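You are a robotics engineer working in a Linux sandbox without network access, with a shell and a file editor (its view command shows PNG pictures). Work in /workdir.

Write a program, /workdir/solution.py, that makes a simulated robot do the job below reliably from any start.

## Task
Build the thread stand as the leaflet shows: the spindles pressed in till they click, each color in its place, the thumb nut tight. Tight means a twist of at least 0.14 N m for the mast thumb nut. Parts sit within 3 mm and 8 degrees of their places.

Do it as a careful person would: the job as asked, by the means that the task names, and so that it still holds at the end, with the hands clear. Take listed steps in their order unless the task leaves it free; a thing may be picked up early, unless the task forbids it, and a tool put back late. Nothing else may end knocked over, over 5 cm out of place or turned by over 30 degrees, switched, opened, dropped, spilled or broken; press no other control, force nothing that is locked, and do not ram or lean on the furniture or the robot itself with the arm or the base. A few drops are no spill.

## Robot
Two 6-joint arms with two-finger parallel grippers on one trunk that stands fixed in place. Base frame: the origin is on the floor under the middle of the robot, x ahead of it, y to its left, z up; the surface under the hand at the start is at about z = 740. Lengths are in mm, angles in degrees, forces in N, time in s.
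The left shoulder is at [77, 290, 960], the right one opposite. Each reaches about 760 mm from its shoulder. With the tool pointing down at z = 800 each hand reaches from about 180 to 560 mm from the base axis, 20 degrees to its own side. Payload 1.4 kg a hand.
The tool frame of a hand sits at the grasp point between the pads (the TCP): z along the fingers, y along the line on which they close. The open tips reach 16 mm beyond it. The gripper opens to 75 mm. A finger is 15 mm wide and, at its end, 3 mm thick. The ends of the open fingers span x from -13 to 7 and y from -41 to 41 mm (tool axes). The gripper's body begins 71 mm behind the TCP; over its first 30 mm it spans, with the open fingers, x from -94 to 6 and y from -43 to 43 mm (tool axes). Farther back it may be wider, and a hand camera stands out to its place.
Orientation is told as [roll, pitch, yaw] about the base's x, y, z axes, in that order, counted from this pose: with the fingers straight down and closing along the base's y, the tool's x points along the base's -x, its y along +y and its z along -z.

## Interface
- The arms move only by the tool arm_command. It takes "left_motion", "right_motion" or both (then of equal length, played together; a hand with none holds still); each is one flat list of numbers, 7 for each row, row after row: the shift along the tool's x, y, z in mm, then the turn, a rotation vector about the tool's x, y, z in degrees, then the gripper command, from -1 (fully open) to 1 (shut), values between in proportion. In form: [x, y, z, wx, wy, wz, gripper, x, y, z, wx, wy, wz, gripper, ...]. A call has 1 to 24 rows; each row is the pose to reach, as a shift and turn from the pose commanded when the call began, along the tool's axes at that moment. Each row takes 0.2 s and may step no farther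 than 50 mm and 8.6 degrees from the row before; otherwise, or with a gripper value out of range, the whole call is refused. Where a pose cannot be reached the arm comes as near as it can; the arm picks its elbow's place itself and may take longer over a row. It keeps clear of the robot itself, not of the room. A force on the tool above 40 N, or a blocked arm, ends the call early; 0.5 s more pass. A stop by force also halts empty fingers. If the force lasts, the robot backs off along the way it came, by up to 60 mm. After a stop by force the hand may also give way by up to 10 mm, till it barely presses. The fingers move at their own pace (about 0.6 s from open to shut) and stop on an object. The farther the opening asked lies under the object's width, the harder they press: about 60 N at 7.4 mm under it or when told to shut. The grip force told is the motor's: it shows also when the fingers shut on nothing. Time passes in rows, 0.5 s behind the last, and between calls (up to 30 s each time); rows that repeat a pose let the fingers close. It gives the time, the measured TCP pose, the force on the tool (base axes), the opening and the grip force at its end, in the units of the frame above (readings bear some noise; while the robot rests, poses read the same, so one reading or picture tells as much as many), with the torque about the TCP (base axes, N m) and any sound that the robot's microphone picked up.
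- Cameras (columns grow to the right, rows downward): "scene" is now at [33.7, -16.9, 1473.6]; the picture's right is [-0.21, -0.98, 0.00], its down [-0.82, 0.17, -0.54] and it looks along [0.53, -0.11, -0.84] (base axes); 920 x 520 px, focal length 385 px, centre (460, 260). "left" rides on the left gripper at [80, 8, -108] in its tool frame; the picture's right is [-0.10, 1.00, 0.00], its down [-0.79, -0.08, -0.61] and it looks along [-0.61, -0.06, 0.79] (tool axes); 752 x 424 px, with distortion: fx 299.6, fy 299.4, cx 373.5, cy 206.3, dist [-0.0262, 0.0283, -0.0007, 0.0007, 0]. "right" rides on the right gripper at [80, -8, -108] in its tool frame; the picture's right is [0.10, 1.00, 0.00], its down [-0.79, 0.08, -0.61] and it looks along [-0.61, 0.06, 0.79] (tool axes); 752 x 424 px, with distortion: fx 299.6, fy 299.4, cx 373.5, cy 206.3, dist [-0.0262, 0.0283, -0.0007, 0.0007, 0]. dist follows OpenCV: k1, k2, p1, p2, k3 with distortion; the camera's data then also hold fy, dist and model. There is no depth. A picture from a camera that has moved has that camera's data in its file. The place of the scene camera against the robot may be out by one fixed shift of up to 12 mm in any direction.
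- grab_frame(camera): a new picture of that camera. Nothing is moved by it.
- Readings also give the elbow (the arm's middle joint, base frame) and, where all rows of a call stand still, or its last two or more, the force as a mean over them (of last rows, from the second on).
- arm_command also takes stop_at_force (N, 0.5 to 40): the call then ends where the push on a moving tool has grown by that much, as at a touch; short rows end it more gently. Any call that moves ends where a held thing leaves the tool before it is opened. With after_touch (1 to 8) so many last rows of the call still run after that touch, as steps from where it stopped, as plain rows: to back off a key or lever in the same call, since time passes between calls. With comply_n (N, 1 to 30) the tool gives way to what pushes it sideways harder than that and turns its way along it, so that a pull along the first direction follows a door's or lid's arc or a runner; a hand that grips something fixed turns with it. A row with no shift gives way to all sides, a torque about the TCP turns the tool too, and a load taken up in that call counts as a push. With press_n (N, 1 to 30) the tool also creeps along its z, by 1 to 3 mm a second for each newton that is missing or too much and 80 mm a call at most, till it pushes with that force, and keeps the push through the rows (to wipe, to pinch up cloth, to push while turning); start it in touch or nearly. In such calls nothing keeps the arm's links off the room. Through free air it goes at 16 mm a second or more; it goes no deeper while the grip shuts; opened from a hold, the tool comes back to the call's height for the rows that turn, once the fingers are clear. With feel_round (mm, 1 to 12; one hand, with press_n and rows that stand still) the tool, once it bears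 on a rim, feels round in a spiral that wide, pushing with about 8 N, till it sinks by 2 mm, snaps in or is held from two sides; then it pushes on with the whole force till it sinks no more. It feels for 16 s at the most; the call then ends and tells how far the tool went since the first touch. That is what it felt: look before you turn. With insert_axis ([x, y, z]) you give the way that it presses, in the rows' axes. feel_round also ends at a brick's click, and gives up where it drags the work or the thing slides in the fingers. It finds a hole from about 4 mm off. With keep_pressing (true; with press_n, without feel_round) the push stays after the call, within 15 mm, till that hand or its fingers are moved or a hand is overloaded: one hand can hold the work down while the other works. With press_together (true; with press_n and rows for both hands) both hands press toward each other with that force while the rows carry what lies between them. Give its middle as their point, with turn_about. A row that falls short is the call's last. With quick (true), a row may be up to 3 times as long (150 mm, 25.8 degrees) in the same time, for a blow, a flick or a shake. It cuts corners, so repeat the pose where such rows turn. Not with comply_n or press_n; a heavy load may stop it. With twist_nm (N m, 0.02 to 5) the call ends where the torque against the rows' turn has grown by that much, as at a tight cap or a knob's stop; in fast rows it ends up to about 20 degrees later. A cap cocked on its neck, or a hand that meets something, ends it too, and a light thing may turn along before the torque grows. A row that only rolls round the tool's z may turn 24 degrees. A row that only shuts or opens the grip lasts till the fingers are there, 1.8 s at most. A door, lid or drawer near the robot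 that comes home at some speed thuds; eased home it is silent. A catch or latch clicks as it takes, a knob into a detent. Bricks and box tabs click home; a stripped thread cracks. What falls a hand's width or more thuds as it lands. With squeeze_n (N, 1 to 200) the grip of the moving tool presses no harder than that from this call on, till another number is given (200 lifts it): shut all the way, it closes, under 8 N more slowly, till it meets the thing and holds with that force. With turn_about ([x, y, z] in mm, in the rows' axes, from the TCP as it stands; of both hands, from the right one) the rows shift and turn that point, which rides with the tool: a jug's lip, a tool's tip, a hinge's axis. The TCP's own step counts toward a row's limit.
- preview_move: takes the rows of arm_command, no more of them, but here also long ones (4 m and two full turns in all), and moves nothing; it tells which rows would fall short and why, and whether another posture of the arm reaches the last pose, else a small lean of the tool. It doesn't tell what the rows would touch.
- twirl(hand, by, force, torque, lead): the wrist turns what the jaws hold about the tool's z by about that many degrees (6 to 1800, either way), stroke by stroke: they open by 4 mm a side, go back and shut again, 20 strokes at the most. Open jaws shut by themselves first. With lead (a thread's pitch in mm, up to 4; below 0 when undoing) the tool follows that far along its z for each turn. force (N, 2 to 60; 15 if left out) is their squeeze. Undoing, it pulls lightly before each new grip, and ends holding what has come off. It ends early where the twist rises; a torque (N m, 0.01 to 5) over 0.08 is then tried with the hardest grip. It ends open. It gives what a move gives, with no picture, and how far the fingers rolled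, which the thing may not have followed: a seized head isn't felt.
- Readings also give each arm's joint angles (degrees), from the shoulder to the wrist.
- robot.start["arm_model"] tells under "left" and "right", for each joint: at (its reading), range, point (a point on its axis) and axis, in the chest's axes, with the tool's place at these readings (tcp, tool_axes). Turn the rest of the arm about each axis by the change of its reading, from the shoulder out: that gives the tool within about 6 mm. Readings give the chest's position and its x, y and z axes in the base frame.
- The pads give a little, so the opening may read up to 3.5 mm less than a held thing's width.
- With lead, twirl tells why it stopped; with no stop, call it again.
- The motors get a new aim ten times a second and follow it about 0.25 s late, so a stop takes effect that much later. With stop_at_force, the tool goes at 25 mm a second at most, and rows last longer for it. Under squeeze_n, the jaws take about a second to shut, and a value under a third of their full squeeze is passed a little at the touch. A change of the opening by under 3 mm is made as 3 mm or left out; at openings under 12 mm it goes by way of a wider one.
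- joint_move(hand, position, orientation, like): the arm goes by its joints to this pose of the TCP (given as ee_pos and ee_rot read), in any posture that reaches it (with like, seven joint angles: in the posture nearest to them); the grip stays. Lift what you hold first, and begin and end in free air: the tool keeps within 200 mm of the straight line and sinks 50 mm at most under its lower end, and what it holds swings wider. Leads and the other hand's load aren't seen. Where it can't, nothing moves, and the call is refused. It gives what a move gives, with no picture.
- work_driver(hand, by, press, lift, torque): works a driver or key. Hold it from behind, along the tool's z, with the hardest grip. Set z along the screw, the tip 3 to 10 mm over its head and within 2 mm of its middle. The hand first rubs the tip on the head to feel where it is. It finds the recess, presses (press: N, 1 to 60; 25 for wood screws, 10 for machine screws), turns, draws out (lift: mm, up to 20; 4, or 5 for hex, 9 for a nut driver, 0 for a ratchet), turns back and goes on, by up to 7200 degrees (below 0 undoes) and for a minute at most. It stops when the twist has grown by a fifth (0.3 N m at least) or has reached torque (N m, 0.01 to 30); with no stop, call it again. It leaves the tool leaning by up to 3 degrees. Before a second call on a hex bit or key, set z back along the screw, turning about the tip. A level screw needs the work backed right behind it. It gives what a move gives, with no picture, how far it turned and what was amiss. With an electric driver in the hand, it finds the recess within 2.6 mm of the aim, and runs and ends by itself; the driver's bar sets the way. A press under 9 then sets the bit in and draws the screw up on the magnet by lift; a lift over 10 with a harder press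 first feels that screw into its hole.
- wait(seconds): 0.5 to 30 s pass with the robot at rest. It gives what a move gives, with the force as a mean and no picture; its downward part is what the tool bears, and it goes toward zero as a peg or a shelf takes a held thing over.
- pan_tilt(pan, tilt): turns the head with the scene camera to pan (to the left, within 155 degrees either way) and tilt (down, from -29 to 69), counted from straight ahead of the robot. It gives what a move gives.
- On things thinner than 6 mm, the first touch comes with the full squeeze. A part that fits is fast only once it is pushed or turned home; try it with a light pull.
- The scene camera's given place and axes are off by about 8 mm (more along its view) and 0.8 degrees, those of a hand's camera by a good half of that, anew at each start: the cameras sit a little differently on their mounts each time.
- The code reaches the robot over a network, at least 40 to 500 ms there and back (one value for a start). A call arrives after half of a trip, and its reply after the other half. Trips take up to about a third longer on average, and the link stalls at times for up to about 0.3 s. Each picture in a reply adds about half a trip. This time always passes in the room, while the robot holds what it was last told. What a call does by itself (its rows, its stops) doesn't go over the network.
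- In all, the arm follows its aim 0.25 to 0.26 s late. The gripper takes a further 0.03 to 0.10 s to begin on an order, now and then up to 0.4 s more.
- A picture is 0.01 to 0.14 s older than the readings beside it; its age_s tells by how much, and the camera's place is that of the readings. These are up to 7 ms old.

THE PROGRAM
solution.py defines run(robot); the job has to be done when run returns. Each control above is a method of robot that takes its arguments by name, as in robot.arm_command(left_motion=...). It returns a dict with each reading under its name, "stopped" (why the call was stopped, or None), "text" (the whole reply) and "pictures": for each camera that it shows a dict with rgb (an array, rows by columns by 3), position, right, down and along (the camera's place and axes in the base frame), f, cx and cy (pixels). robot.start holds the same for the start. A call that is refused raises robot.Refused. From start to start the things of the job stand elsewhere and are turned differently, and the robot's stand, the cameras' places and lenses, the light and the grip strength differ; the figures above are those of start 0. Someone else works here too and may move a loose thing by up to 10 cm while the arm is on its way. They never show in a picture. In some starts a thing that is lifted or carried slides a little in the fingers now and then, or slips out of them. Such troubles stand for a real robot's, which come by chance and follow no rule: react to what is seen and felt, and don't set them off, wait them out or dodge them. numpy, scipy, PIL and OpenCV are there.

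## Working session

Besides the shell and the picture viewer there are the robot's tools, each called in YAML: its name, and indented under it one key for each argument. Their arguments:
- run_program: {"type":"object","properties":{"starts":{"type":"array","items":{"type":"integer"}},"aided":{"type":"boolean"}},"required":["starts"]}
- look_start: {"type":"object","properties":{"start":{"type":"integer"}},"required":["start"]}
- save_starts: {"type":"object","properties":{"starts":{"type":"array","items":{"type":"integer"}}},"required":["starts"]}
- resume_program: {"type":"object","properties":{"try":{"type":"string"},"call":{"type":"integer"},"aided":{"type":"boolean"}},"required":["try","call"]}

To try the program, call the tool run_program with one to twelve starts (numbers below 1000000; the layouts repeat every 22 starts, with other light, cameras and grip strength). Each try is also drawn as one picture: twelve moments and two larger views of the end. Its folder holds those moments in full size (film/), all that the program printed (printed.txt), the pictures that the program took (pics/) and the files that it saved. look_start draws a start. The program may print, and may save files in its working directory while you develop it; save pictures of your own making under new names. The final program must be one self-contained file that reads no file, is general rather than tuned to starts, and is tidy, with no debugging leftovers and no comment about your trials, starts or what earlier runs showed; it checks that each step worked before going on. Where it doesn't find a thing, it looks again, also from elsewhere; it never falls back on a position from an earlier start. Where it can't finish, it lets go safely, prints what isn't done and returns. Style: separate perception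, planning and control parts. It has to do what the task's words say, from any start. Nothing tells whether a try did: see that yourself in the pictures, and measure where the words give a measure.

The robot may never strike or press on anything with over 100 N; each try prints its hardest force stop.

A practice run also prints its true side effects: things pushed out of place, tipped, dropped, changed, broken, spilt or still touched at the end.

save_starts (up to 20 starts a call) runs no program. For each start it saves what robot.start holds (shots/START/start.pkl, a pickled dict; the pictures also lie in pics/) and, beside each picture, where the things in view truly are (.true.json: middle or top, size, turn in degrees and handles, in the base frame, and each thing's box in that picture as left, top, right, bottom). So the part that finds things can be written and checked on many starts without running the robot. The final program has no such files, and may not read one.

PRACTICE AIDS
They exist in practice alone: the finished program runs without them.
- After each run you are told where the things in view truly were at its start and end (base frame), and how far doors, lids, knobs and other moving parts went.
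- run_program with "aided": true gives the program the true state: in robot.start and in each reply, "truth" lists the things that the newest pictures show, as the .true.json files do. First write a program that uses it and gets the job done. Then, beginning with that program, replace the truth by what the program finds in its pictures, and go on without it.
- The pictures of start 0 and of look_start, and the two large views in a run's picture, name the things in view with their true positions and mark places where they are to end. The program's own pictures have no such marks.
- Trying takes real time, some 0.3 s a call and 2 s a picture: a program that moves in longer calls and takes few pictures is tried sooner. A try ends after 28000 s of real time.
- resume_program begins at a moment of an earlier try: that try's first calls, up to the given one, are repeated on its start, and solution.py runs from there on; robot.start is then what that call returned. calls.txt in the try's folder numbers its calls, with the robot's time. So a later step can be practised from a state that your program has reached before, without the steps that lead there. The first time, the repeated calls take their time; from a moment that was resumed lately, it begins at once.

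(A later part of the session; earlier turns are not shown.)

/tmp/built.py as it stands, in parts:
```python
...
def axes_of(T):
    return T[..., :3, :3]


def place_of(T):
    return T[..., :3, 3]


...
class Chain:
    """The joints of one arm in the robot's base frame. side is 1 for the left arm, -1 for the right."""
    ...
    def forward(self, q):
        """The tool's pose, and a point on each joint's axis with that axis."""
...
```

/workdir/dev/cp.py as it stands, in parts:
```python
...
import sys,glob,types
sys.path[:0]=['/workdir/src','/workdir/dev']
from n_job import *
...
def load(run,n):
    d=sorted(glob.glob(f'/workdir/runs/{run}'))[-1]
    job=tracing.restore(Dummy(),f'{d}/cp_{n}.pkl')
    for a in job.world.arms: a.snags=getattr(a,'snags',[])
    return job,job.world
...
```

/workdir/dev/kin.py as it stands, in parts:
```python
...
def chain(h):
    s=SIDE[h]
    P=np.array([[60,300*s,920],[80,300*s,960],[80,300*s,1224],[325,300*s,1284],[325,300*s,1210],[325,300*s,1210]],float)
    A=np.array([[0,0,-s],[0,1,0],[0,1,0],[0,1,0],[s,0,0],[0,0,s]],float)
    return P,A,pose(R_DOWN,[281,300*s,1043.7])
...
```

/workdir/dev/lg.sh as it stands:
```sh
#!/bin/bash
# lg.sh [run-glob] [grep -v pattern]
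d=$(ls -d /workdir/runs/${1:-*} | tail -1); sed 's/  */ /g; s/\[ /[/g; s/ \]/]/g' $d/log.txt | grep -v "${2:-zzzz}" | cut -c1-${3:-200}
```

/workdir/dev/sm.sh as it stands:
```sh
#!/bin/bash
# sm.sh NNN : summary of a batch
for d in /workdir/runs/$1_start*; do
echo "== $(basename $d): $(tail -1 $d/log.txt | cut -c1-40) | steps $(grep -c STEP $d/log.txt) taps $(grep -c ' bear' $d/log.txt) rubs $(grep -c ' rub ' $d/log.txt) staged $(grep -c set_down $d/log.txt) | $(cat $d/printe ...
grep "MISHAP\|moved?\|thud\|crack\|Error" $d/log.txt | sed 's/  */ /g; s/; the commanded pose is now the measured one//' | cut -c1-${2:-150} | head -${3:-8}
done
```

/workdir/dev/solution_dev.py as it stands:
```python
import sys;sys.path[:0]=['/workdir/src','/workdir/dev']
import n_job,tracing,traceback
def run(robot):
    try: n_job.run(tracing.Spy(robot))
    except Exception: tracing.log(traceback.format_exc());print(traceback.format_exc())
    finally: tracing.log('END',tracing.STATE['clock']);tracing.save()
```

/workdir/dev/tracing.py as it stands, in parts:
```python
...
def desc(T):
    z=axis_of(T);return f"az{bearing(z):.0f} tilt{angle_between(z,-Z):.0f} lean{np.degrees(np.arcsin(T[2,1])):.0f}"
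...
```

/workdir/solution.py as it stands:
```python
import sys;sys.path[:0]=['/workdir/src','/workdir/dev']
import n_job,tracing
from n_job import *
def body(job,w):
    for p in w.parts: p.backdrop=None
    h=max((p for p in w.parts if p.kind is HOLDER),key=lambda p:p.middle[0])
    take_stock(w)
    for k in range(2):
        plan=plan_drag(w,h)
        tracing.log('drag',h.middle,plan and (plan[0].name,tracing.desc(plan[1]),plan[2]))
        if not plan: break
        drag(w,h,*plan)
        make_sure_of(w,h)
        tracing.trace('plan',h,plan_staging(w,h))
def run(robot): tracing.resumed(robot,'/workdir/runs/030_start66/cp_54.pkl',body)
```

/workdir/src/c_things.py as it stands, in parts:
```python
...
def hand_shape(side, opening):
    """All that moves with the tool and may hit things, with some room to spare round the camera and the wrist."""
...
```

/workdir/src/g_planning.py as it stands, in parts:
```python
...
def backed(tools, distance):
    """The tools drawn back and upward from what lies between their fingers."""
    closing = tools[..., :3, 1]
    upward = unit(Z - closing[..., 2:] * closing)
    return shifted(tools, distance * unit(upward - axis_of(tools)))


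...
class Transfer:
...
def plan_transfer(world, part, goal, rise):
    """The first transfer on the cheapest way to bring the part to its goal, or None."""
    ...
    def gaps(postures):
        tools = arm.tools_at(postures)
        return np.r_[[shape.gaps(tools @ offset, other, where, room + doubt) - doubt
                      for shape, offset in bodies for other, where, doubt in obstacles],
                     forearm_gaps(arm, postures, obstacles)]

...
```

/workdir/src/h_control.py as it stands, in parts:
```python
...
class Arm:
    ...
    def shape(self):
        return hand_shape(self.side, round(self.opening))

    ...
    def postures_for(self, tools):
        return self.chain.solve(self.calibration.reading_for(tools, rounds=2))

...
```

```bash
cd /workdir; ls runs/03[123]_start65; cat runs/031_start65/printed.txt | cut -c1-400 | head -30; cat > /tmp/q.py <<'E'
import sys,time,pickle,re,collections;sys.path[:0]=['/workdir/dev']
from cp import *
out=pickle.load(open('runs/033_start65/prev.pkl','rb'))
print(collections.Counter(re.sub(r'[-\d.]+','N',t)[:160] for q,t in out).most_common(8))
ch=Chain(-1);hs=hand_shape(-1,75)
for q,t in out:
    if 'short' in t or 'row 4' in t:
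        T=ch.forward(q)[0];g=hs.gaps(T[None],TRUNK,np.eye(4),60.)[0]
        if g>1: print(q.round(),place_of(T).round(),tracing.desc(T),round(float(g)),t[:150].replace('\n',' '))
E
python3 /tmp/q.py | head -50
```

```text
runs/031_start65:
calls.txt
film
film.png
pics
printed.txt
solution.py

runs/032_start65:
calls.txt
film
film.png
pics
printed.txt
solution.py

runs/033_start65:
calls.txt
film
film.png
pics
prev.pkl
printed.txt
solution.py
joint_move ['right_joint angles: [31.3, 16.0, 0.0, 88.2, 75.9, 89.8, 31.2]', 'right_elbow: [138.9, -252.1, 1214.1]']
joint_move ['right_joint angles: [-36.5, -4.6, 0.0, 102.2, 82.0, 90.4, -11.3]', 'right_elbow: [58.9, -299.0, 1223.2]']
arm_command ['right_mean force: [0.54, -0.05, 0.05]', 'right_joint angles: [-36.5, -4.6, 0.0, 102.2, 82.1, 90.3, -11.5]', 'right_elbow: [58.9, -299.0, 1223.2]', "right joints allow a turn about the tool's z of: [140.0, -110.0]"]
arm_command ['right_joint angles: [-25.0, 40.1, 0.0, 96.7, 84.1, 83.0, 10.4]', 'right_elbow: [232.1, -380.0, 1162.2]', "right joints allow a turn about the tool's z of: [110.0, -130.0]"]
arm_command ['right_joint angles: [-24.8, 48.2, 0.0, 97.9, 74.8, 82.9, 10.6]', 'right_elbow: [257.0, -391.0, 1135.9]', "right joints allow a turn about the tool's z of: [110.0, -130.0]"]
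[-0.9  0.9 -2.3  0.2  0.1 -0.5] [-24.9  48.5  98.2  74.4  82.7  10.8]
arm_command ['right_joint angles: [-24.5, 49.9, 0.0, 101.5, 69.5, 82.8, 10.8]', 'right_elbow: [262.1, -392.0, 1129.9]', "right joints allow a turn about the tool's z of: [110.0, -130.0]"]
[-0.5  1.2 -2.1  0.1  0.1 -0.4] [-24.6  50.2 101.7  69.1  82.4  11. ]
arm_command ['right_joint angles: [-24.4, 51.9, 0.0, 102.7, 66.4, 82.7, 10.9]', 'right_elbow: [267.1, -394.0, 1123.1]', "right joints allow a turn about the tool's z of: [110.0, -130.0]"]
[-0.8  1.5 -0.3  0.1  0.1 -0.4] [-24.4  51.8 103.   66.2  82.3  11.1]
arm_command ['right_joint angles: [-24.7, 49.0, 0.0, 98.3, 74.2, 82.7, 10.9]', 'right_elbow: [259.0, -392.2, 1133.0]', "right joints allow a turn about the tool's z of: [110.0, -130.0]"]
[ 0.8 -1.4  2.2 -0.  -0.3 -0.2]
[('every row is in reach', 875), ("right hand would fall short: row N (row N: the arm would meet the robot's body; short by N mm and N degrees; no clear posture reaches the last pose from here; i", 17), ("right hand would fall short: row N, N (row N: the arm would meet the robot's body; short by N mm and N degrees; no clear posture reaches the last pose from here", 7), ("right hand would fall short: row N (row N: the arm would meet the robot's body; short by N mm and N degrees; no clear posture reaches the last pose from here)", 1)]
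```

```bash
cd /workdir; export OMP_NUM_THREADS=1 OPENBLAS_NUM_THREADS=1; cat > /tmp/q.py <<'E'
import sys,time;sys.path[:0]=['/workdir/dev']
from cp import *
job,w=load('030_start65',441)
c=[p for p in w.parts if p.colour=='red'][0];print(c.middle)
hs=[p for p in w.seated if p.kind is HOLDER]
goal=hs[0].T@at(0,0,FLANGE)
t=plan_transfer(w,c,goal,80);T=c.T@t.tool_on_part;arm=t.arm
for d in(50,18,3,0):
    q=arm.postures_for(backed(T,d));R=arm.chain.forward(q)[0];print(q.round(1),place_of(R).round(),arm.shape.gaps(R[None],TRUNK,np.eye(4),60.),w.fixtures[0][0].bounds)
print(axes_of(T))
E
python3 /tmp/q.py; sed -n 1,30p runs/031_start65/solution.py
```

```text
[-261.59 -276.42    8.29]
[-24.9  48.5  98.2  74.4  82.7  10.8] [ 266. -363.  812.] [46.85] (array([-200., -420.,  700.]), array([ 176.,  420., 1400.]))
[-24.6  51.6 101.5  68.   82.4  11. ] [ 257. -357.  782.] [49.71] (array([-200., -420.,  700.]), array([ 176.,  420., 1400.]))
[-24.4  53.2 102.8  65.1  82.3  11.1] [ 252. -354.  768.] [45.33] (array([-200., -420.,  700.]), array([ 176.,  420., 1400.]))
[-24.4  53.5 103.   64.5  82.3  11.2] [ 252. -353.  765.] [44.46] (array([-200., -420.,  700.]), array([ 176.,  420., 1400.]))
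[[-0.6   0.61 -0.52]
 [ 0.46  0.79  0.4 ]
 [ 0.65 -0.   -0.76]]
import sys;sys.path[:0]=['/workdir/src','/workdir/dev']
from n_job import *
import pickle
np.set_printoptions(precision=1,suppress=True,linewidth=200)
class S:
    def __init__(s,r): s.r=r;s.start=r.start;s.Refused=r.Refused
    def __getattr__(s,n):
        def f(**k):
            r=getattr(s.r,n)(**k);print(n,[l for l in r['text'].split('\n') if not l.startswith(('left_','chest','head','clock','right_ft','right_grip','right_ee'))]);return r
        return f
def run(robot):
    link=Link(S(robot));L,A=Arm(link,'left'),Arm(link,'right')
    for a in (L,A): a.jump(parking_reading(a))
    R=pickle.load(open('/tmp/R.pkl','rb'))
    A.open_to(60)
    up=shifted(R[0],60*Z)
    A.follow([A.posture,A.chain.solve(up),A.chain.solve(R[0])]);print(difference(A.aim,A.reading),A.chain.solve(A.aim))
    for r in R[1:]:
        A.nudge(difference(shifted(r,8*Z),A.aim),5);print(difference(A.aim,A.reading),A.chain.solve(A.aim))
    A.nudge(difference(R[0],A.aim),5);print(difference(A.aim,A.reading))
```

```bash
cd /workdir; export OMP_NUM_THREADS=1 OPENBLAS_NUM_THREADS=1; rm -f runs/02[0-79]*/cp_*.pkl runs/030_start{53,60,62,63}/cp_*.pkl; cp dev/solution_dev.py solution.py; timeout 550 python3 dev/fake.py 0 2>&1 | tail -5; rm -f cp_*.pkl shots.pkl log.txt; rm -rf /tmp/src_036; cp -r src /tmp/src_036
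```

```text
Stopped: the thumb nut doesn't show on the mast. Not done: thumb nut.
```

run_program:
  starts: [68,69,70,71,73,74,76,77]
  aided: true

```text
start 68: the program ran to its end; ended at 1855 s after 728 calls; force stops 0; side effects: none; picture: runs/036_start68/film.png
truly, at the start (base frame, mm): cone holder middle [472.0, 355.0, 765.0], turned -104.0 degrees; red thread cone middle [484.0, -203.0, 780.0], turned 100.0 degrees; yellow thread cone middle [483.0, -283.0, 780.0], turned 136.0 degrees; cone holder middle [702.0, 136.0, 754.0], turned -140.0 degrees; blue thread cone middle [351.0, 112.0, 769.0], turned 130.0 degrees; square mast middle [588.0, 215.0, 765.0], turned 44.0 degrees; guide bar middle [577.0, -170.0, 763.0], turned -90.0 degrees; wound bobbin middle [333.0, -46.0, 746.0], turned 22.0 degrees; spindle middle [423.0, 282.0, 797.0], turned -90.0 degrees; spindle middle [423.0, 240.0, 797.0], turned -90.0 degrees; spindle middle [423.0, 198.0, 797.0], turned -90.0 degrees; mast thumb nut middle [397.0, -180.0, 758.0], turned 94.0 degrees; thread stand base middle [455.0, 30.0, 771.0], turned -90.0 degrees; thread stand parts board middle [508.0, 30.0, 753.0], turned -90.0 degrees; yellow t-shirt middle [610.0, -456.0, 768.0], its own corners (two of the hem, then the upper outer ends) [[547.0, -438.0, 742.0], [575.0, -525.0, 742.0], [606.0, -552.0, 741.0], [566.0, -374.0, 741.0]], the middle of its top edge [709.0, -477.0, 742.0], 20% lying open
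truly, at the end (base frame, mm): cone holder middle [427.0, 31.0, 788.0], turned -144.0 degrees; red thread cone middle [427.0, 106.0, 807.0], turned 140.0 degrees; yellow thread cone middle [427.0, 32.0, 807.0], turned 166.0 degrees; cone holder middle [426.0, -44.0, 788.0], turned -63.0 degrees; blue thread cone middle [425.0, -43.0, 807.0], turned 120.0 degrees; square mast middle [491.0, 31.0, 866.0], turned -3.0 degrees; guide bar middle [460.0, 33.0, 955.0], turned -93.0 degrees; wound bobbin middle [491.0, -49.0, 779.0], turned -18.0 degrees; spindle middle [428.0, 106.0, 799.0], turned -120.0 degrees; spindle middle [427.0, 31.0, 799.0], turned -121.0 degrees; spindle middle [427.0, -44.0, 799.0], turned -120.0 degrees; mast thumb nut middle [491.0, 31.0, 966.0], turned 6.0 degrees; canning lid middle [530.0, 730.0, 951.0], turned -10.0 degrees; jar sealer middle [315.0, 830.0, 970.0], turned 0.0 degrees; new plum jam jar middle [530.0, 730.0, 896.0], turned -10.0 degrees
truly, parts that move: jar sealer head slides from 0 (shut) to 36 (open) mm: 0.2 at the start, 0.2 to 0.2 on the way, 0.2 at the end
The thread stand is built.

start 69: the program ran to its end; ended at 1733 s after 766 calls; force stops 0; side effects: none; picture: runs/036_start69/film.png
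truly, at the start (base frame, mm): cone holder middle [574.0, 167.0, 765.0], turned -166.0 degrees; red thread cone middle [412.0, -530.0, 759.0], turned -19.0 degrees; cone holder middle [700.0, 81.0, 761.0], turned 17.0 degrees; yellow thread cone middle [404.0, -294.0, 774.0], turned -128.0 degrees; cone holder middle [430.0, 168.0, 765.0], turned 176.0 degrees; blue thread cone middle [620.0, -172.0, 780.0], turned -37.0 degrees; square mast middle [638.0, 64.0, 765.0], turned 46.0 degrees; guide bar middle [627.0, -320.0, 763.0], turned -90.0 degrees; wound bobbin middle [371.0, -134.0, 746.0], turned -37.0 degrees; spindle middle [473.0, 132.0, 797.0], turned -90.0 degrees; spindle middle [473.0, 90.0, 797.0], turned -90.0 degrees; spindle middle [473.0, 48.0, 797.0], turned -90.0 degrees; mast thumb nut middle [551.0, -337.0, 758.0], turned -89.0 degrees; thread stand base middle [504.0, -120.0, 771.0], turned -90.0 degrees; thread stand parts board middle [558.0, -120.0, 753.0], turned -90.0 degrees
truly, at the end (base frame, mm): cone holder middle [478.0, -196.0, 788.0], turned -176.0 degrees; red thread cone middle [479.0, -44.0, 807.0], turned 64.0 degrees; cone holder middle [479.0, -45.0, 788.0], turned -20.0 degrees; yellow thread cone middle [480.0, -122.0, 807.0], turned -124.0 degrees; cone holder middle [479.0, -120.0, 788.0], turned 115.0 degrees; blue thread cone middle [478.0, -197.0, 807.0], turned -57.0 degrees; square mast middle [542.0, -120.0, 866.0], turned -90.0 degrees; guide bar middle [512.0, -119.0, 955.0], turned -93.0 degrees; wound bobbin middle [542.0, -201.0, 779.0], turned -59.0 degrees; spindle middle [479.0, -45.0, 799.0], turned -121.0 degrees; spindle middle [478.0, -120.0, 799.0], turned -99.0 degrees; spindle middle [478.0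, -195.0, 799.0], turned -120.0 degrees; mast thumb nut middle [542.0, -120.0, 966.0], turned -167.0 degrees; jar sealer head middle [320.0, 671.0, 1027.0], slid to 0.2 (shut 0.0, open 36.0); jar sealer middle [365.0, 680.0, 970.0], turned 0.0 degrees; jar sealer pump middle [435.0, 700.0, 996.0], slid to -0.0 (shut 0.0, open 40.0)
truly, parts that move: jar sealer head slides from 0 (shut) to 36 (open) mm: 0.2 at the start, 0.2 to 0.2 on the way, 0.2 at the end; jar sealer pump slides from 0 (shut) to 40 (open) mm: -0 at the start, -0 to -0 on the way, -0 at the end
The thread stand is built.

start 70: the program ran to its end; ended at 1715 s after 746 calls; force stops 0; side effects: none; picture: runs/036_start70/film.png
truly, at the start (base frame, mm): cone holder middle [413.0, 189.0, 761.0], turned 109.0 degrees; red thread cone middle [377.0, -208.0, 769.0], turned 121.0 degrees; cone holder middle [566.0, 208.0, 765.0], turned -52.0 degrees; yellow thread cone middle [491.0, -327.0, 780.0], turned -2.0 degrees; cone holder middle [523.0, 39.0, 765.0], turned 88.0 degrees; blue thread cone middle [378.0, -430.0, 759.0], turned -80.0 degrees; square mast middle [638.0, 64.0, 765.0], turned 44.0 degrees; guide bar middle [627.0, -320.0, 763.0], turned -90.0 degrees; wound bobbin middle [546.0, -365.0, 757.0], turned -66.0 degrees; spindle middle [473.0, 132.0, 797.0], turned -90.0 degrees; spindle middle [473.0, 90.0, 797.0], turned -90.0 degrees; spindle middle [473.0, 48.0, 797.0], turned -90.0 degrees; mast thumb nut middle [419.0, -296.0, 753.0], turned 167.0 degrees; thread stand base middle [504.0, -120.0, 771.0], turned -90.0 degrees; thread stand parts board middle [558.0, -120.0, 753.0], turned -90.0 degrees
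truly, at the end (base frame, mm): cone holder middle [479.0, -120.0, 788.0], turned 95.0 degrees; red thread cone middle [478.0, -46.0, 807.0], turned 141.0 degrees; cone holder middle [479.0, -46.0, 788.0], turned -91.0 degrees; yellow thread cone middle [479.0, -119.0, 807.0], turned 18.0 degrees; cone holder middle [478.0, -195.0, 788.0], turned 58.0 degrees; blue thread cone middle [479.0, -196.0, 807.0], turned 45.0 degrees; square mast middle [542.0, -120.0, 866.0], turned -3.0 degrees; guide bar middle [512.0, -119.0, 955.0], turned -93.0 degrees; wound bobbin middle [542.0, -200.0, 779.0], turned -46.0 degrees; spindle middle [478.0, -120.0, 799.0], turned -91.0 degrees; spindle middle [478.0, -195.0, 799.0], turned -120.0 degrees; mast thumb nut middle [542.0, -120.0, 966.0], turned 128.0 degrees; jar sealer head middle [320.0, 671.0, 1027.0], slid to 0.2 (shut 0.0, open 36.0); jar sealer middle [365.0, 680.0, 970.0], turned 0.0 degrees; canning lid middle [580.0, 580.0, 951.0], turned -10.0 degrees; new plum jam jar middle [580.0, 580.0, 896.0], turned -10.0 degrees
truly, parts that move: jar sealer head slides from 0 (shut) to 36 (open) mm: 0.2 at the start, 0.2 to 0.2 on the way, 0.2 at the end; jar sealer pump slides from 0 (shut) to 40 (open) mm: -0 at the start, -0 to -0 on the way, -0 at the end
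The thread stand is built.

start 71: the program ran to its end; ended at 1518 s after 687 calls; force stops 0; side effects: none; picture: runs/036_start71/film.png
truly, at the start (base frame, mm): cone holder middle [395.0, 267.0, 765.0], turned 85.0 degrees; red thread cone middle [397.0, -463.0, 769.0], turned 117.0 degrees; cone holder middle [478.0, 317.0, 754.0], turned 92.0 degrees; yellow thread cone middle [353.0, -311.0, 769.0], turned -42.0 degrees; cone holder middle [653.0, 155.0, 761.0], turned 56.0 degrees; blue thread cone middle [343.0, -237.0, 769.0], turned 29.0 degrees; square mast middle [588.0, 115.0, 765.0], turned 45.0 degrees; guide bar middle [577.0, -270.0, 763.0], turned -90.0 degrees; wound bobbin middle [331.0, -75.0, 746.0], turned -14.0 degrees; spindle middle [423.0, 182.0, 797.0], turned -90.0 degrees; spindle middle [423.0, 140.0, 797.0], turned -90.0 degrees; spindle middle [423.0, 98.0, 797.0], turned -90.0 degrees; mast thumb nut middle [413.0, -227.0, 758.0], turned -5.0 degrees; thread stand base middle [454.0, -70.0, 771.0], turned -90.0 degrees; jar sealer middle [315.0, 730.0, 970.0], turned 0.0 degrees; canning lid middle [530.0, 630.0, 951.0], turned -10.0 degrees
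truly, at the end (base frame, mm): cone holder middle [428.0, -70.0, 788.0], turned 14.0 degrees; red thread cone middle [429.0, 4.0, 807.0], turned -163.0 degrees; cone holder middle [429.0, 5.0, 788.0], turned 50.0 degrees; yellow thread cone middle [427.0, -71.0, 807.0], turned -23.0 degrees; cone holder middle [427.0, -145.0, 788.0], turned 31.0 degrees; blue thread cone middle [426.0, -144.0, 807.0], turned 29.0 degrees; square mast middle [492.0, -70.0, 866.0], turned -93.0 degrees; guide bar middle [461.0, -69.0, 955.0], turned -92.0 degrees; wound bobbin middle [491.0, -150.0, 779.0], turned -58.0 degrees; spindle middle [428.0, 5.0, 799.0], turned -130.0 degrees; spindle middle [428.0, -70.0, 799.0], turned -99.0 degrees; spindle middle [427.0, -145.0, 799.0], turned -128.0 degrees; mast thumb nut middle [492.0, -70.0, 966.0], turned -93.0 degrees; jar sealer middle [315.0, 730.0, 970.0], turned 0.0 degrees; canning lid middle [530.0, 630.0, 951.0], turned -10.0 degrees; new plum jam jar middle [530.0, 630.0, 896.0], turned -10.0 degrees
truly, parts that move: jar sealer head slides from 0 (shut) to 36 (open) mm: 0.2 at the start, 0.2 to 0.2 on the way, 0.2 at the end; jar sealer pump slides from 0 (shut) to 40 (open) mm: -0 at the start, -0 to -0 on the way, -0 at the end
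The thread stand is built.

start 73: the program ran to its end; ended at 1626 s after 701 calls; force stops 0; side effects: none; picture: runs/036_start73/film.png
truly, at the start (base frame, mm): cone holder middle [496.0, 313.0, 754.0], turned -161.0 degrees; red thread cone middle [581.0, -415.0, 780.0], turned -107.0 degrees; cone holder middle [416.0, 241.0, 761.0], turned 175.0 degrees; yellow thread cone middle [466.0, -218.0, 780.0], turned -86.0 degrees; cone holder middle [590.0, 177.0, 765.0], turned -169.0 degrees; blue thread cone middle [381.0, -207.0, 769.0], turned 165.0 degrees; square mast middle [638.0, 114.0, 765.0], turned 44.0 degrees; guide bar middle [627.0, -270.0, 763.0], turned -90.0 degrees; wound bobbin middle [407.0, 3.0, 746.0], turned -12.0 degrees; spindle middle [473.0, 182.0, 797.0], turned -90.0 degrees; spindle middle [473.0, 140.0, 797.0], turned -90.0 degrees; spindle middle [473.0, 98.0, 797.0], turned -90.0 degrees; mast thumb nut middle [436.0, -340.0, 758.0], turned 118.0 degrees; thread stand base middle [504.0, -70.0, 771.0], turned -90.0 degrees; thread stand parts board middle [558.0, -70.0, 753.0], turned -90.0 degrees
truly, at the end (base frame, mm): red thread cone middle [477.0, 5.0, 807.0], turned -57.0 degrees; cone holder middle [478.0, -70.0, 788.0], turned -161.0 degrees; yellow thread cone middle [477.0, -69.0, 807.0], turned -66.0 degrees; cone holder middle [478.0, -145.0, 788.0], turned 140.0 degrees; blue thread cone middle [477.0, -145.0, 807.0], turned 165.0 degrees; square mast middle [542.0, -70.0, 866.0], turned -3.0 degrees; guide bar middle [512.0, -70.0, 955.0], turned -91.0 degrees; wound bobbin middle [542.0, -150.0, 779.0], turned -53.0 degrees; spindle middle [479.0, 5.0, 799.0], turned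 -120.0 degrees; spindle middle [478.0, -70.0, 799.0], turned -110.0 degrees; spindle middle [478.0, -145.0, 799.0], turned -122.0 degrees; mast thumb nut middle [542.0, -70.0, 966.0], turned 69.0 degrees; jar sealer middle [365.0, 730.0, 970.0], turned 0.0 degrees; canning lid middle [580.0, 630.0, 951.0], turned -10.0 degrees; new plum jam jar middle [580.0, 630.0, 896.0], turned -10.0 degrees
truly, parts that move: jar sealer head slides from 0 (shut) to 36 (open) mm: 0.2 at the start, 0.2 to 0.2 on the way, 0.2 at the end; jar sealer pump slides from 0 (shut) to 40 (open) mm: -0 at the start, -0 to -0 on the way, -0 at the end
The thread stand is built.

start 74: the program ran to its end; ended at 1579 s after 669 calls; force stops 0; side effects: none; picture: runs/036_start74/film.png
truly, at the start (base frame, mm): cone holder middle [524.0, 312.0, 765.0], turned 128.0 degrees; red thread cone middle [444.0, -243.0, 780.0], turned -19.0 degrees; cone holder middle [516.0, 230.0, 765.0], turned -84.0 degrees; yellow thread cone middle [598.0, -253.0, 780.0], turned 37.0 degrees; cone holder middle [567.0, 416.0, 765.0], turned -47.0 degrees; blue thread cone middle [447.0, -315.0, 769.0], turned 99.0 degrees; square mast middle [588.0, 265.0, 765.0], turned 46.0 degrees; guide bar middle [577.0, -120.0, 763.0], turned -90.0 degrees; wound bobbin middle [603.0, -5.0, 757.0], turned -20.0 degrees; spindle middle [423.0, 332.0, 797.0], turned -90.0 degrees; spindle middle [423.0, 290.0, 797.0], turned -90.0 degrees; spindle middle [423.0, 248.0, 797.0], turned -90.0 degrees; mast thumb nut middle [394.0, -164.0, 758.0], turned -23.0 degrees; thread stand base middle [455.0, 80.0, 771.0], turned -90.0 degrees; thread stand parts board middle [508.0, 80.0,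 753.0], turned -90.0 degrees; jar sealer middle [315.0, 880.0, 970.0], turned 0.0 degrees
truly, at the end (base frame, mm): cone holder middle [428.0, 80.0, 788.0], turned 99.0 degrees; red thread cone middle [427.0, 154.0, 807.0], turned 21.0 degrees; cone holder middle [428.0, 5.0, 788.0], turned -114.0 degrees; yellow thread cone middle [427.0, 80.0, 807.0], turned 57.0 degrees; blue thread cone middle [428.0, 5.0, 807.0], turned 150.0 degrees; square mast middle [492.0, 80.0, 866.0], turned -3.0 degrees; guide bar middle [461.0, 81.0, 955.0], turned -92.0 degrees; wound bobbin middle [492.0, 1.0, 779.0], turned 2.0 degrees; spindle middle [428.0, 155.0, 799.0], turned -111.0 degrees; spindle middle [428.0, 80.0, 799.0], turned -120.0 degrees; spindle middle [428.0, 5.0, 799.0], turned -129.0 degrees; mast thumb nut middle [492.0, 80.0, 966.0], turned -104.0 degrees
truly, parts that move: jar sealer head slides from 0 (shut) to 36 (open) mm: 0.2 at the start, 0.2 to 0.2 on the way, 0.2 at the end
The thread stand is built.

start 76: the program ran to its end; ended at 2233 s after 828 calls; force stops 0; side effects: none; picture: runs/036_start76/film.png
truly, at the start (base frame, mm): cone holder middle [637.0, 333.0, 765.0], turned -169.0 degrees; red thread cone middle [499.0, -212.0, 780.0], turned -126.0 degrees; cone holder middle [492.0, 296.0, 765.0], turned 168.0 degrees; yellow thread cone middle [509.0, -438.0, 759.0], turned -2.0 degrees; cone holder middle [403.0, 292.0, 754.0], turned 158.0 degrees; blue thread cone middle [619.0, -345.0, 780.0], turned 5.0 degrees; square mast middle [638.0, 164.0, 765.0], turned 46.0 degrees; guide bar middle [627.0, -220.0, 763.0], turned -90.0 degrees; wound bobbin middle [381.0, -22.0, 746.0], turned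 -94.0 degrees; spindle middle [473.0, 232.0, 797.0], turned -90.0 degrees; spindle middle [473.0, 190.0, 797.0], turned -90.0 degrees; spindle middle [473.0, 148.0, 797.0], turned -90.0 degrees; mast thumb nut middle [532.0, -275.0, 758.0], turned 98.0 degrees; thread stand base middle [504.0, -20.0, 771.0], turned -90.0 degrees; jar sealer middle [365.0, 780.0, 970.0], turned 0.0 degrees; thread stand parts board middle [558.0, -20.0, 753.0], turned -90.0 degrees
truly, at the end (base frame, mm): cone holder middle [479.0, 55.0, 788.0], turned 148.0 degrees; red thread cone middle [479.0, 55.0, 807.0], turned -86.0 degrees; cone holder middle [479.0, -19.0, 788.0], turned 140.0 degrees; yellow thread cone middle [480.0, -19.0, 807.0], turned 155.0 degrees; cone holder middle [479.0, -95.0, 788.0], turned 109.0 degrees; blue thread cone middle [479.0, -96.0, 807.0], turned 35.0 degrees; square mast middle [543.0, -20.0, 866.0], turned -3.0 degrees; guide bar middle [512.0, -19.0, 955.0], turned -91.0 degrees; wound bobbin middle [542.0, -99.0, 779.0], turned -133.0 degrees; spindle middle [479.0, 55.0, 799.0], turned -120.0 degrees; spindle middle [479.0, -20.0, 799.0], turned -110.0 degrees; spindle middle [478.0, -95.0, 799.0], turned -121.0 degrees; mast thumb nut middle [542.0, -20.0, 966.0], turned 21.0 degrees; jar sealer middle [365.0, 780.0, 970.0], turned 0.0 degrees; canning lid middle [580.0, 680.0, 951.0], turned -10.0 degrees
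truly, parts that move: jar sealer head slides from 0 (shut) to 36 (open) mm: 0.2 at the start, 0.2 to 0.2 on the way, 0.2 at the end; jar sealer pump slides from 0 (shut) to 40 (open) mm: -0 at the start, -0 to -0 on the way, -0 at the end
The thread stand is built.

start 77: the program ran to its end; ended at 1715 s after 750 calls; force stops 0; side effects: none; picture: runs/036_start77/film.png
truly, at the start (base frame, mm): cone holder middle [566.0, 268.0, 765.0], turned 33.0 degrees; red thread cone middle [570.0, -309.0, 780.0], turned 59.0 degrees; cone holder middle [417.0, 263.0, 762.0], turned -17.0 degrees; yellow thread cone middle [507.0, -376.0, 769.0], turned -5.0 degrees; cone holder middle [473.0, 386.0, 765.0], turned 144.0 degrees; blue thread cone middle [474.0, -234.0, 780.0], turned 144.0 degrees; square mast middle [638.0, 214.0, 765.0], turned 44.0 degrees; guide bar middle [627.0, -170.0, 763.0], turned -90.0 degrees; wound bobbin middle [628.0, 55.0, 757.0], turned -90.0 degrees; spindle middle [473.0, 282.0, 797.0], turned -90.0 degrees; spindle middle [473.0, 240.0, 797.0], turned -90.0 degrees; spindle middle [473.0, 198.0, 797.0], turned -90.0 degrees; mast thumb nut middle [396.0, -28.0, 747.0], turned 95.0 degrees; jar sealer middle [365.0, 830.0, 970.0], turned 0.0 degrees; jar sealer pump middle [435.0, 850.0, 996.0], slid to -0.0 (shut 0.0, open 40.0); canning lid middle [580.0, 730.0, 951.0], turned -10.0 degrees
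truly, at the end (base frame, mm): cone holder middle [479.0, 30.0, 788.0], turned 3.0 degrees; red thread cone middle [477.0, 105.0, 807.0], turned 109.0 degrees; cone holder middle [478.0, -45.0, 788.0], turned -55.0 degrees; yellow thread cone middle [477.0, 30.0, 807.0], turned 35.0 degrees; blue thread cone middle [478.0, -44.0, 807.0], turned 174.0 degrees; square mast middle [542.0, 30.0, 866.0], turned -1.0 degrees; guide bar middle [512.0, 31.0, 955.0], turned -92.0 degrees; wound bobbin middle [542.0, -50.0, 779.0], turned -101.0 degrees; spindle middle [479.0, 105.0, 799.0], turned -104.0 degrees; spindle middle [478.0, 30.0, 799.0], turned -111.0 degrees; spindle middle [478.0, -45.0, 799.0], turned -119.0 degrees; mast thumb nut middle [542.0, 30.0, 966.0], turned -32.0 degrees; jar sealer middle [365.0, 830.0, 970.0], turned 0.0 degrees
truly, parts that move: jar sealer pump slides from 0 (shut) to 40 (open) mm: -0 at the start, -0 to -0 on the way, -0 at the end; jar sealer head slides from 0 (shut) to 36 (open) mm: 0.2 at the start, 0.2 to 0.2 on the way, 0.2 at the end
The thread stand is built.
```

```bash
cd /workdir; dev/sm.sh 036 170 14; grep -H DRAG runs/036*/log.txt | cut -c1-150
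```

```text
== 036_start68: #728 END 1855.1 | steps 15 taps 14 rubs 1 staged 0 | The thread stand is built.
#347 ! arm_command heard: thud stopped in row 7 (left hand): the held thing left the tool
#349 MISHAP the cone holder slipped out of the left hand @ check_hold < play < must_play < follow < travel < carry_over < line_up < put_in < install
== 036_start69: #766 END 1733.0 | steps 15 taps 14 rubs 0 staged 1 | The thread stand is built.
#81 moved? cone holder
== 036_start70: #746 END 1715.3 | steps 15 taps 20 rubs 1 staged 2 | The thread stand is built.
#75 moved? thumb nut
== 036_start71: #687 END 1517.7 | steps 15 taps 15 rubs 0 staged 0 | The thread stand is built.
== 036_start73: #701 END 1625.6 | steps 15 taps 15 rubs 1 staged 0 | The thread stand is built.
== 036_start74: #669 END 1578.8 | steps 15 taps 24 rubs 0 staged 0 | The thread stand is built.
== 036_start76: #828 END 2232.9 | steps 16 taps 18 rubs 0 staged 0 | The thread stand is built.
#761 MISHAP the thumb nut doesn't get tight @ tighten < fasten
== 036_start77: #750 END 1714.9 | steps 15 taps 28 rubs 6 staged 0 | The thread stand is built.
#180 MISHAP the spindle doesn't click @ put_in < install
runs/036_start68/log.txt:#357   DRAG cone holder [268. -15.   3.] left az-44 tilt58 lean15 [-55.  24.   0.]
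```

```bash
cd /workdir; for s in 68 69 70 71 73 74 76 77; do echo == $s; dev/lg.sh 036_start$s look 150 | grep -A40 "STEP run down" | grep "stroke\|gap\|bar \|shown\|!" | tail -9; done
```

```text
== 68
#707 stroke 20 True turned -41 dz -0.8 M [-0.02 -0.03 0.] w 26.4
#709 gap 0.11 skew -0.7 bar[6.5 2. 204.] y-92.0 t0 nut[36.5 1. 215.] y23.0 t0 base[-1.5 1. 20.] y-90.0 t0
#710 stroke 32 False turned -23 dz -0.2 M [0.02 0.08 0.28] w 26.4
#712 gap 0.07 skew -1.1 bar[5.5 2. 204.] y-93.0 t0 nut[36.5 1. 215.] y6.0 t0 base[-1.5 1. 20.] y-90.0 t0
#713 ! arm_command stopped in row 8 (left hand): the torque grew by the amount asked; the commanded pose is now the measured one
#714 stroke 32 True turned -2 dz -0.8 M [0.04 0.06 0.07] w 26.7
#716 gap 0.02 skew -1.8 bar[5.5 3. 204.] y-94.0 t0 nut[36.5 1. 215.] y5.0 t0 base[-1.5 1. 20.] y-90.0 t0
#722 shown [('bobbin', np.float64(0.0)), ('mast', np.float64(0.78)), ('spindle', np.float64(0.0)), ('spindle', np.float64(0.0)), ('spindle', np.float6
#727 shown [('bobbin', np.float64(0.39)), ('mast', np.float64(0.69)), ('spindle', np.float64(0.36)), ('spindle', np.float64(0.0)), ('spindle', np.floa
== 69
#737 stroke 38 False turned -24 dz 0.3 M [0.01 -0.12 0.1] w 27.0
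#739 gap 0.11 skew -5.3 bar[7.5 3. 204.] y-96.0 t0 nut[37.5 0. 215.] y-154.0 t0 base[-0.5 0. 20.] y-90.0 t0
#740 stroke 44 False turned -23 dz 0.1 M [-0.01 -0.03 0.3] w 26.0
#742 gap -0.05 skew -4.4 bar[7.5 2. 204.] y-95.0 t0 nut[37.5 0. 215.] y-169.0 t0 base[-0.5 0. 20.] y-90.0 t0
#743 ! arm_command stopped in row 9 (right hand): the torque grew by the amount asked; the commanded pose is now the measured one
#744 stroke 44 True turned -2 dz -0.4 M [-0.03 0.08 0.08] w 26.7
#746 gap 0.25 skew -5.2 bar[7.5 3. 204.] y-96.0 t0 nut[37.5 0. 215.] y-171.0 t0 base[-0.5 0. 20.] y-90.0 t0
#759 bar -1.9897734568654908
#762 shown [('bobbin', np.float64(0.58)), ('mast', np.float64(0.7)), ('spindle', np.float64(0.0)), ('spindle', np.float64(0.24)), ('spindle', np.float
== 70
#721 gap 0.07 skew -0.5 bar[7.5 0. 204.] y-91.0 t0 nut[38.5 0. 215.] y145.0 t0 base[-0.5 0. 20.] y-90.0 t0
#723 stroke 32 False turned -23 dz -0.0 M [0.01 0.07 0.29] w 26.3
#725 gap -0.10 skew -1.6 bar[7.5 1. 204.] y-92.0 t0 nut[37.5 0. 215.] y129.0 t0 base[-0.5 0. 20.] y-90.0 t0
#726 ! arm_command stopped in row 9 (right hand): the torque grew by the amount asked; the commanded pose is now the measured one
#727 stroke 32 True turned -2 dz -2.0 M [0.03 -0.04 0.07] w 26.9
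#729 gap 0.19 skew -2.6 bar[7.5 1. 204.] y-93.0 t0 nut[37.5 0. 215.] y128.0 t0 base[-0.5 0. 20.] y-90.0 t0
#734 shown [('bobbin', np.float64(0.0)), ('mast', np.float64(0.71)), ('spindle', np.float64(0.32)), ('spindle', np.float64(0.3)), ('spindle', np.float
#740 shown [('bobbin', np.float64(0.0)), ('mast', np.float64(0.79)), ('spindle', np.float64(0.0)), ('spindle', np.float64(0.0)), ('spindle', np.float6
#744 shown [('bobbin', np.float64(0.63)), ('mast', np.float64(0.72)), ('spindle', np.float64(0.0)), ('spindle', np.float64(0.0)), ('spindle', np.float
== 71
#668 ! arm_command stopped in row 14 (right hand): the torque grew by the amount asked; the commanded pose is now the measured one
#669 stroke 20 True turned -56 dz -0.4 M [-0.01 0.03 0.02] w 26.6
#671 gap 0.33 skew -0.5 bar[7.5 0. 204.] y-91.0 t0 nut[37.5 0. 215.] y-72.0 t0 base[-1.5 0. 20.] y-90.0 t0
#672 stroke 32 False turned -23 dz 0.7 M [-0.04 0.04 0.33] w 26.4
#674 gap 0.21 skew 0.3 bar[6.5 0. 204.] y-91.0 t0 nut[37.5 0. 215.] y-91.0 t0 base[-1.5 0. 20.] y-90.0 t0
#675 ! arm_command stopped in row 9 (right hand): the torque grew by the amount asked; the commanded pose is now the measured one
#676 stroke 32 True turned -3 dz -1.8 M [-0.04 0.07 0.1] w 26.9
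#678 gap 0.23 skew -1.6 bar[6.5 1. 204.] y-92.0 t0 nut[37.5 0. 215.] y-93.0 t0 base[-1.5 0. 20.] y-90.0 t0
#683 shown [('bobbin', np.float64(0.55)), ('mast', np.float64(0.73)), ('spindle', np.float64(0.0)), ('spindle', np.float64(0.0)), ('spindle', np.float
== 73
#679 stroke 20 True turned -32 dz -4.7 M [0.08 0. -0.1] w 26.7
#681 gap 0.15 skew 1.6 bar[7.5 -1. 204.] y-89.0 t0 nut[37.5 0. 215.] y91.0 t0 base[-0.5 0. 20.] y-90.0 t0
#683 stroke 32 False turned -24 dz -1.9 M [-0.03 0.05 0.19] w 26.5
#685 gap 0.60 skew -0.4 bar[6.5 0. 204.] y-90.0 t0 nut[37.5 0. 215.] y71.0 t0 base[-0.5 0. 20.] y-90.0 t0
#686 ! arm_command stopped in row 9 (right hand): the torque grew by the amount asked; the commanded pose is now the measured one
#687 stroke 32 True turned -3 dz 0.8 M [0.02 0.05 0.02] w 26.5
#689 gap 0.10 skew -1.2 bar[7.5 0. 204.] y-91.0 t0 nut[37.5 0. 215.] y69.0 t0 base[-0.5 0. 20.] y-90.0 t0
#694 shown [('bobbin', np.float64(0.0)), ('mast', np.float64(0.76)), ('spindle', np.float64(0.38)), ('spindle', np.float64(0.37)), ('spindle', np.floa
#700 shown [('bobbin', np.float64(0.51)), ('mast', np.float64(0.79)), ('spindle', np.float64(0.46)), ('spindle', np.float64(0.0)), ('spindle', np.floa
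== 74
#652 ! arm_command stopped in row 14 (left hand): the torque grew by the amount asked; the commanded pose is now the measured one
#653 stroke 20 True turned -51 dz -0.9 M [0.03 0. 0.01] w 27.0
#655 gap 0.05 skew 1.4 bar[6.5 0. 204.] y-90.0 t0 nut[37.5 0. 215.] y-87.0 t0 base[-1.5 0. 20.] y-90.0 t0
#656 stroke 32 False turned -24 dz 0.8 M [-0.02 0.01 0.3] w 26.1
#658 gap -0.05 skew 0.6 bar[6.5 1. 204.] y-91.0 t0 nut[36.5 0. 215.] y-103.0 t0 base[-1.5 0. 20.] y-90.0 t0
#660 ! arm_command stopped in row 8 (left hand): the torque grew by the amount asked; the commanded pose is now the measured one
#661 stroke 32 True turned -2 dz -0.3 M [0.09 0.05 0.08] w 26.7
#663 gap -0.02 skew -0.3 bar[6.5 1. 204.] y-92.0 t0 nut[37.5 0. 215.] y-104.0 t0 base[-1.5 0. 20.] y-90.0 t0
#668 shown [('bobbin', np.float64(0.48)), ('mast', np.float64(0.8)), ('spindle', np.float64(0.42)), ('spindle', np.float64(0.0)), ('spindle', np.float
== 76
#802 gap 0.14 skew -0.8 bar[7.5 1. 204.] y-91.0 t0 nut[37.5 0. 215.] y56.0 t0 base[-0.5 0. 20.] y-90.0 t0
#806 ! arm_command stopped in row 10 (right hand): the torque grew by the amount asked; the commanded pose is now the measured one
#807 stroke 20 True turned -24 dz 0.2 M [0.04 -0.05 0.01] w 27.2
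#809 gap 0.13 skew 0.4 bar[7.5 0. 204.] y-90.0 t0 nut[37.5 0. 215.] y33.0 t0 base[-0.5 0. 20.] y-90.0 t0
#812 ! arm_command stopped in row 18 (right hand): the torque grew by the amount asked; the commanded pose is now the measured one
#813 stroke 32 True turned -18 dz -2.4 M [-0.01 0.06 0.12] w 26.4
#815 gap 0.04 skew -1.1 bar[7.5 1. 204.] y-91.0 t0 nut[37.5 0. 215.] y21.0 t0 base[-0.5 0. 20.] y-90.0 t0
#820 shown [('bobbin', np.float64(0.0)), ('mast', np.float64(0.77)), ('spindle', np.float64(0.32)), ('spindle', np.float64(0.35)), ('spindle', np.floa
#826 shown [('bobbin', np.float64(0.46)), ('mast', np.float64(0.73)), ('spindle', np.float64(0.0)), ('spindle', np.float64(0.0)), ('spindle', np.float
== 77
#731 ! arm_command stopped in row 14 (left hand): the torque grew by the amount asked; the commanded pose is now the measured one
#732 stroke 20 True turned -55 dz -2.6 M [-0.01 -0.01 0.01] w 26.8
#734 gap -0.18 skew -0.8 bar[7.5 1. 204.] y-92.0 t0 nut[37.5 0. 215.] y-10.0 t0 base[-0.5 0. 20.] y-90.0 t0
#737 stroke 32 False turned -24 dz -4.0 M [0. -0.04 0.11] w 26.8
#739 gap -0.11 skew -1.7 bar[7.5 2. 204.] y-93.0 t0 nut[37.5 0. 215.] y-33.0 t0 base[-0.5 0. 20.] y-90.0 t0
#741 ! arm_command stopped in row 8 (left hand): the torque grew by the amount asked; the commanded pose is now the measured one
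#742 stroke 32 True turned -2 dz -2.2 M [0.06 0.1 0.18] w 27.2
#744 gap -0.32 skew -1.0 bar[7.5 1. 204.] y-92.0 t0 nut[37.5 0. 215.] y-32.0 t0 base[-0.5 0. 20.] y-90.0 t0
#749 shown [('bobbin', np.float64(0.41)), ('mast', np.float64(0.8)), ('spindle', np.float64(0.4)), ('spindle', np.float64(0.0)), ('spindle', np.float6
```

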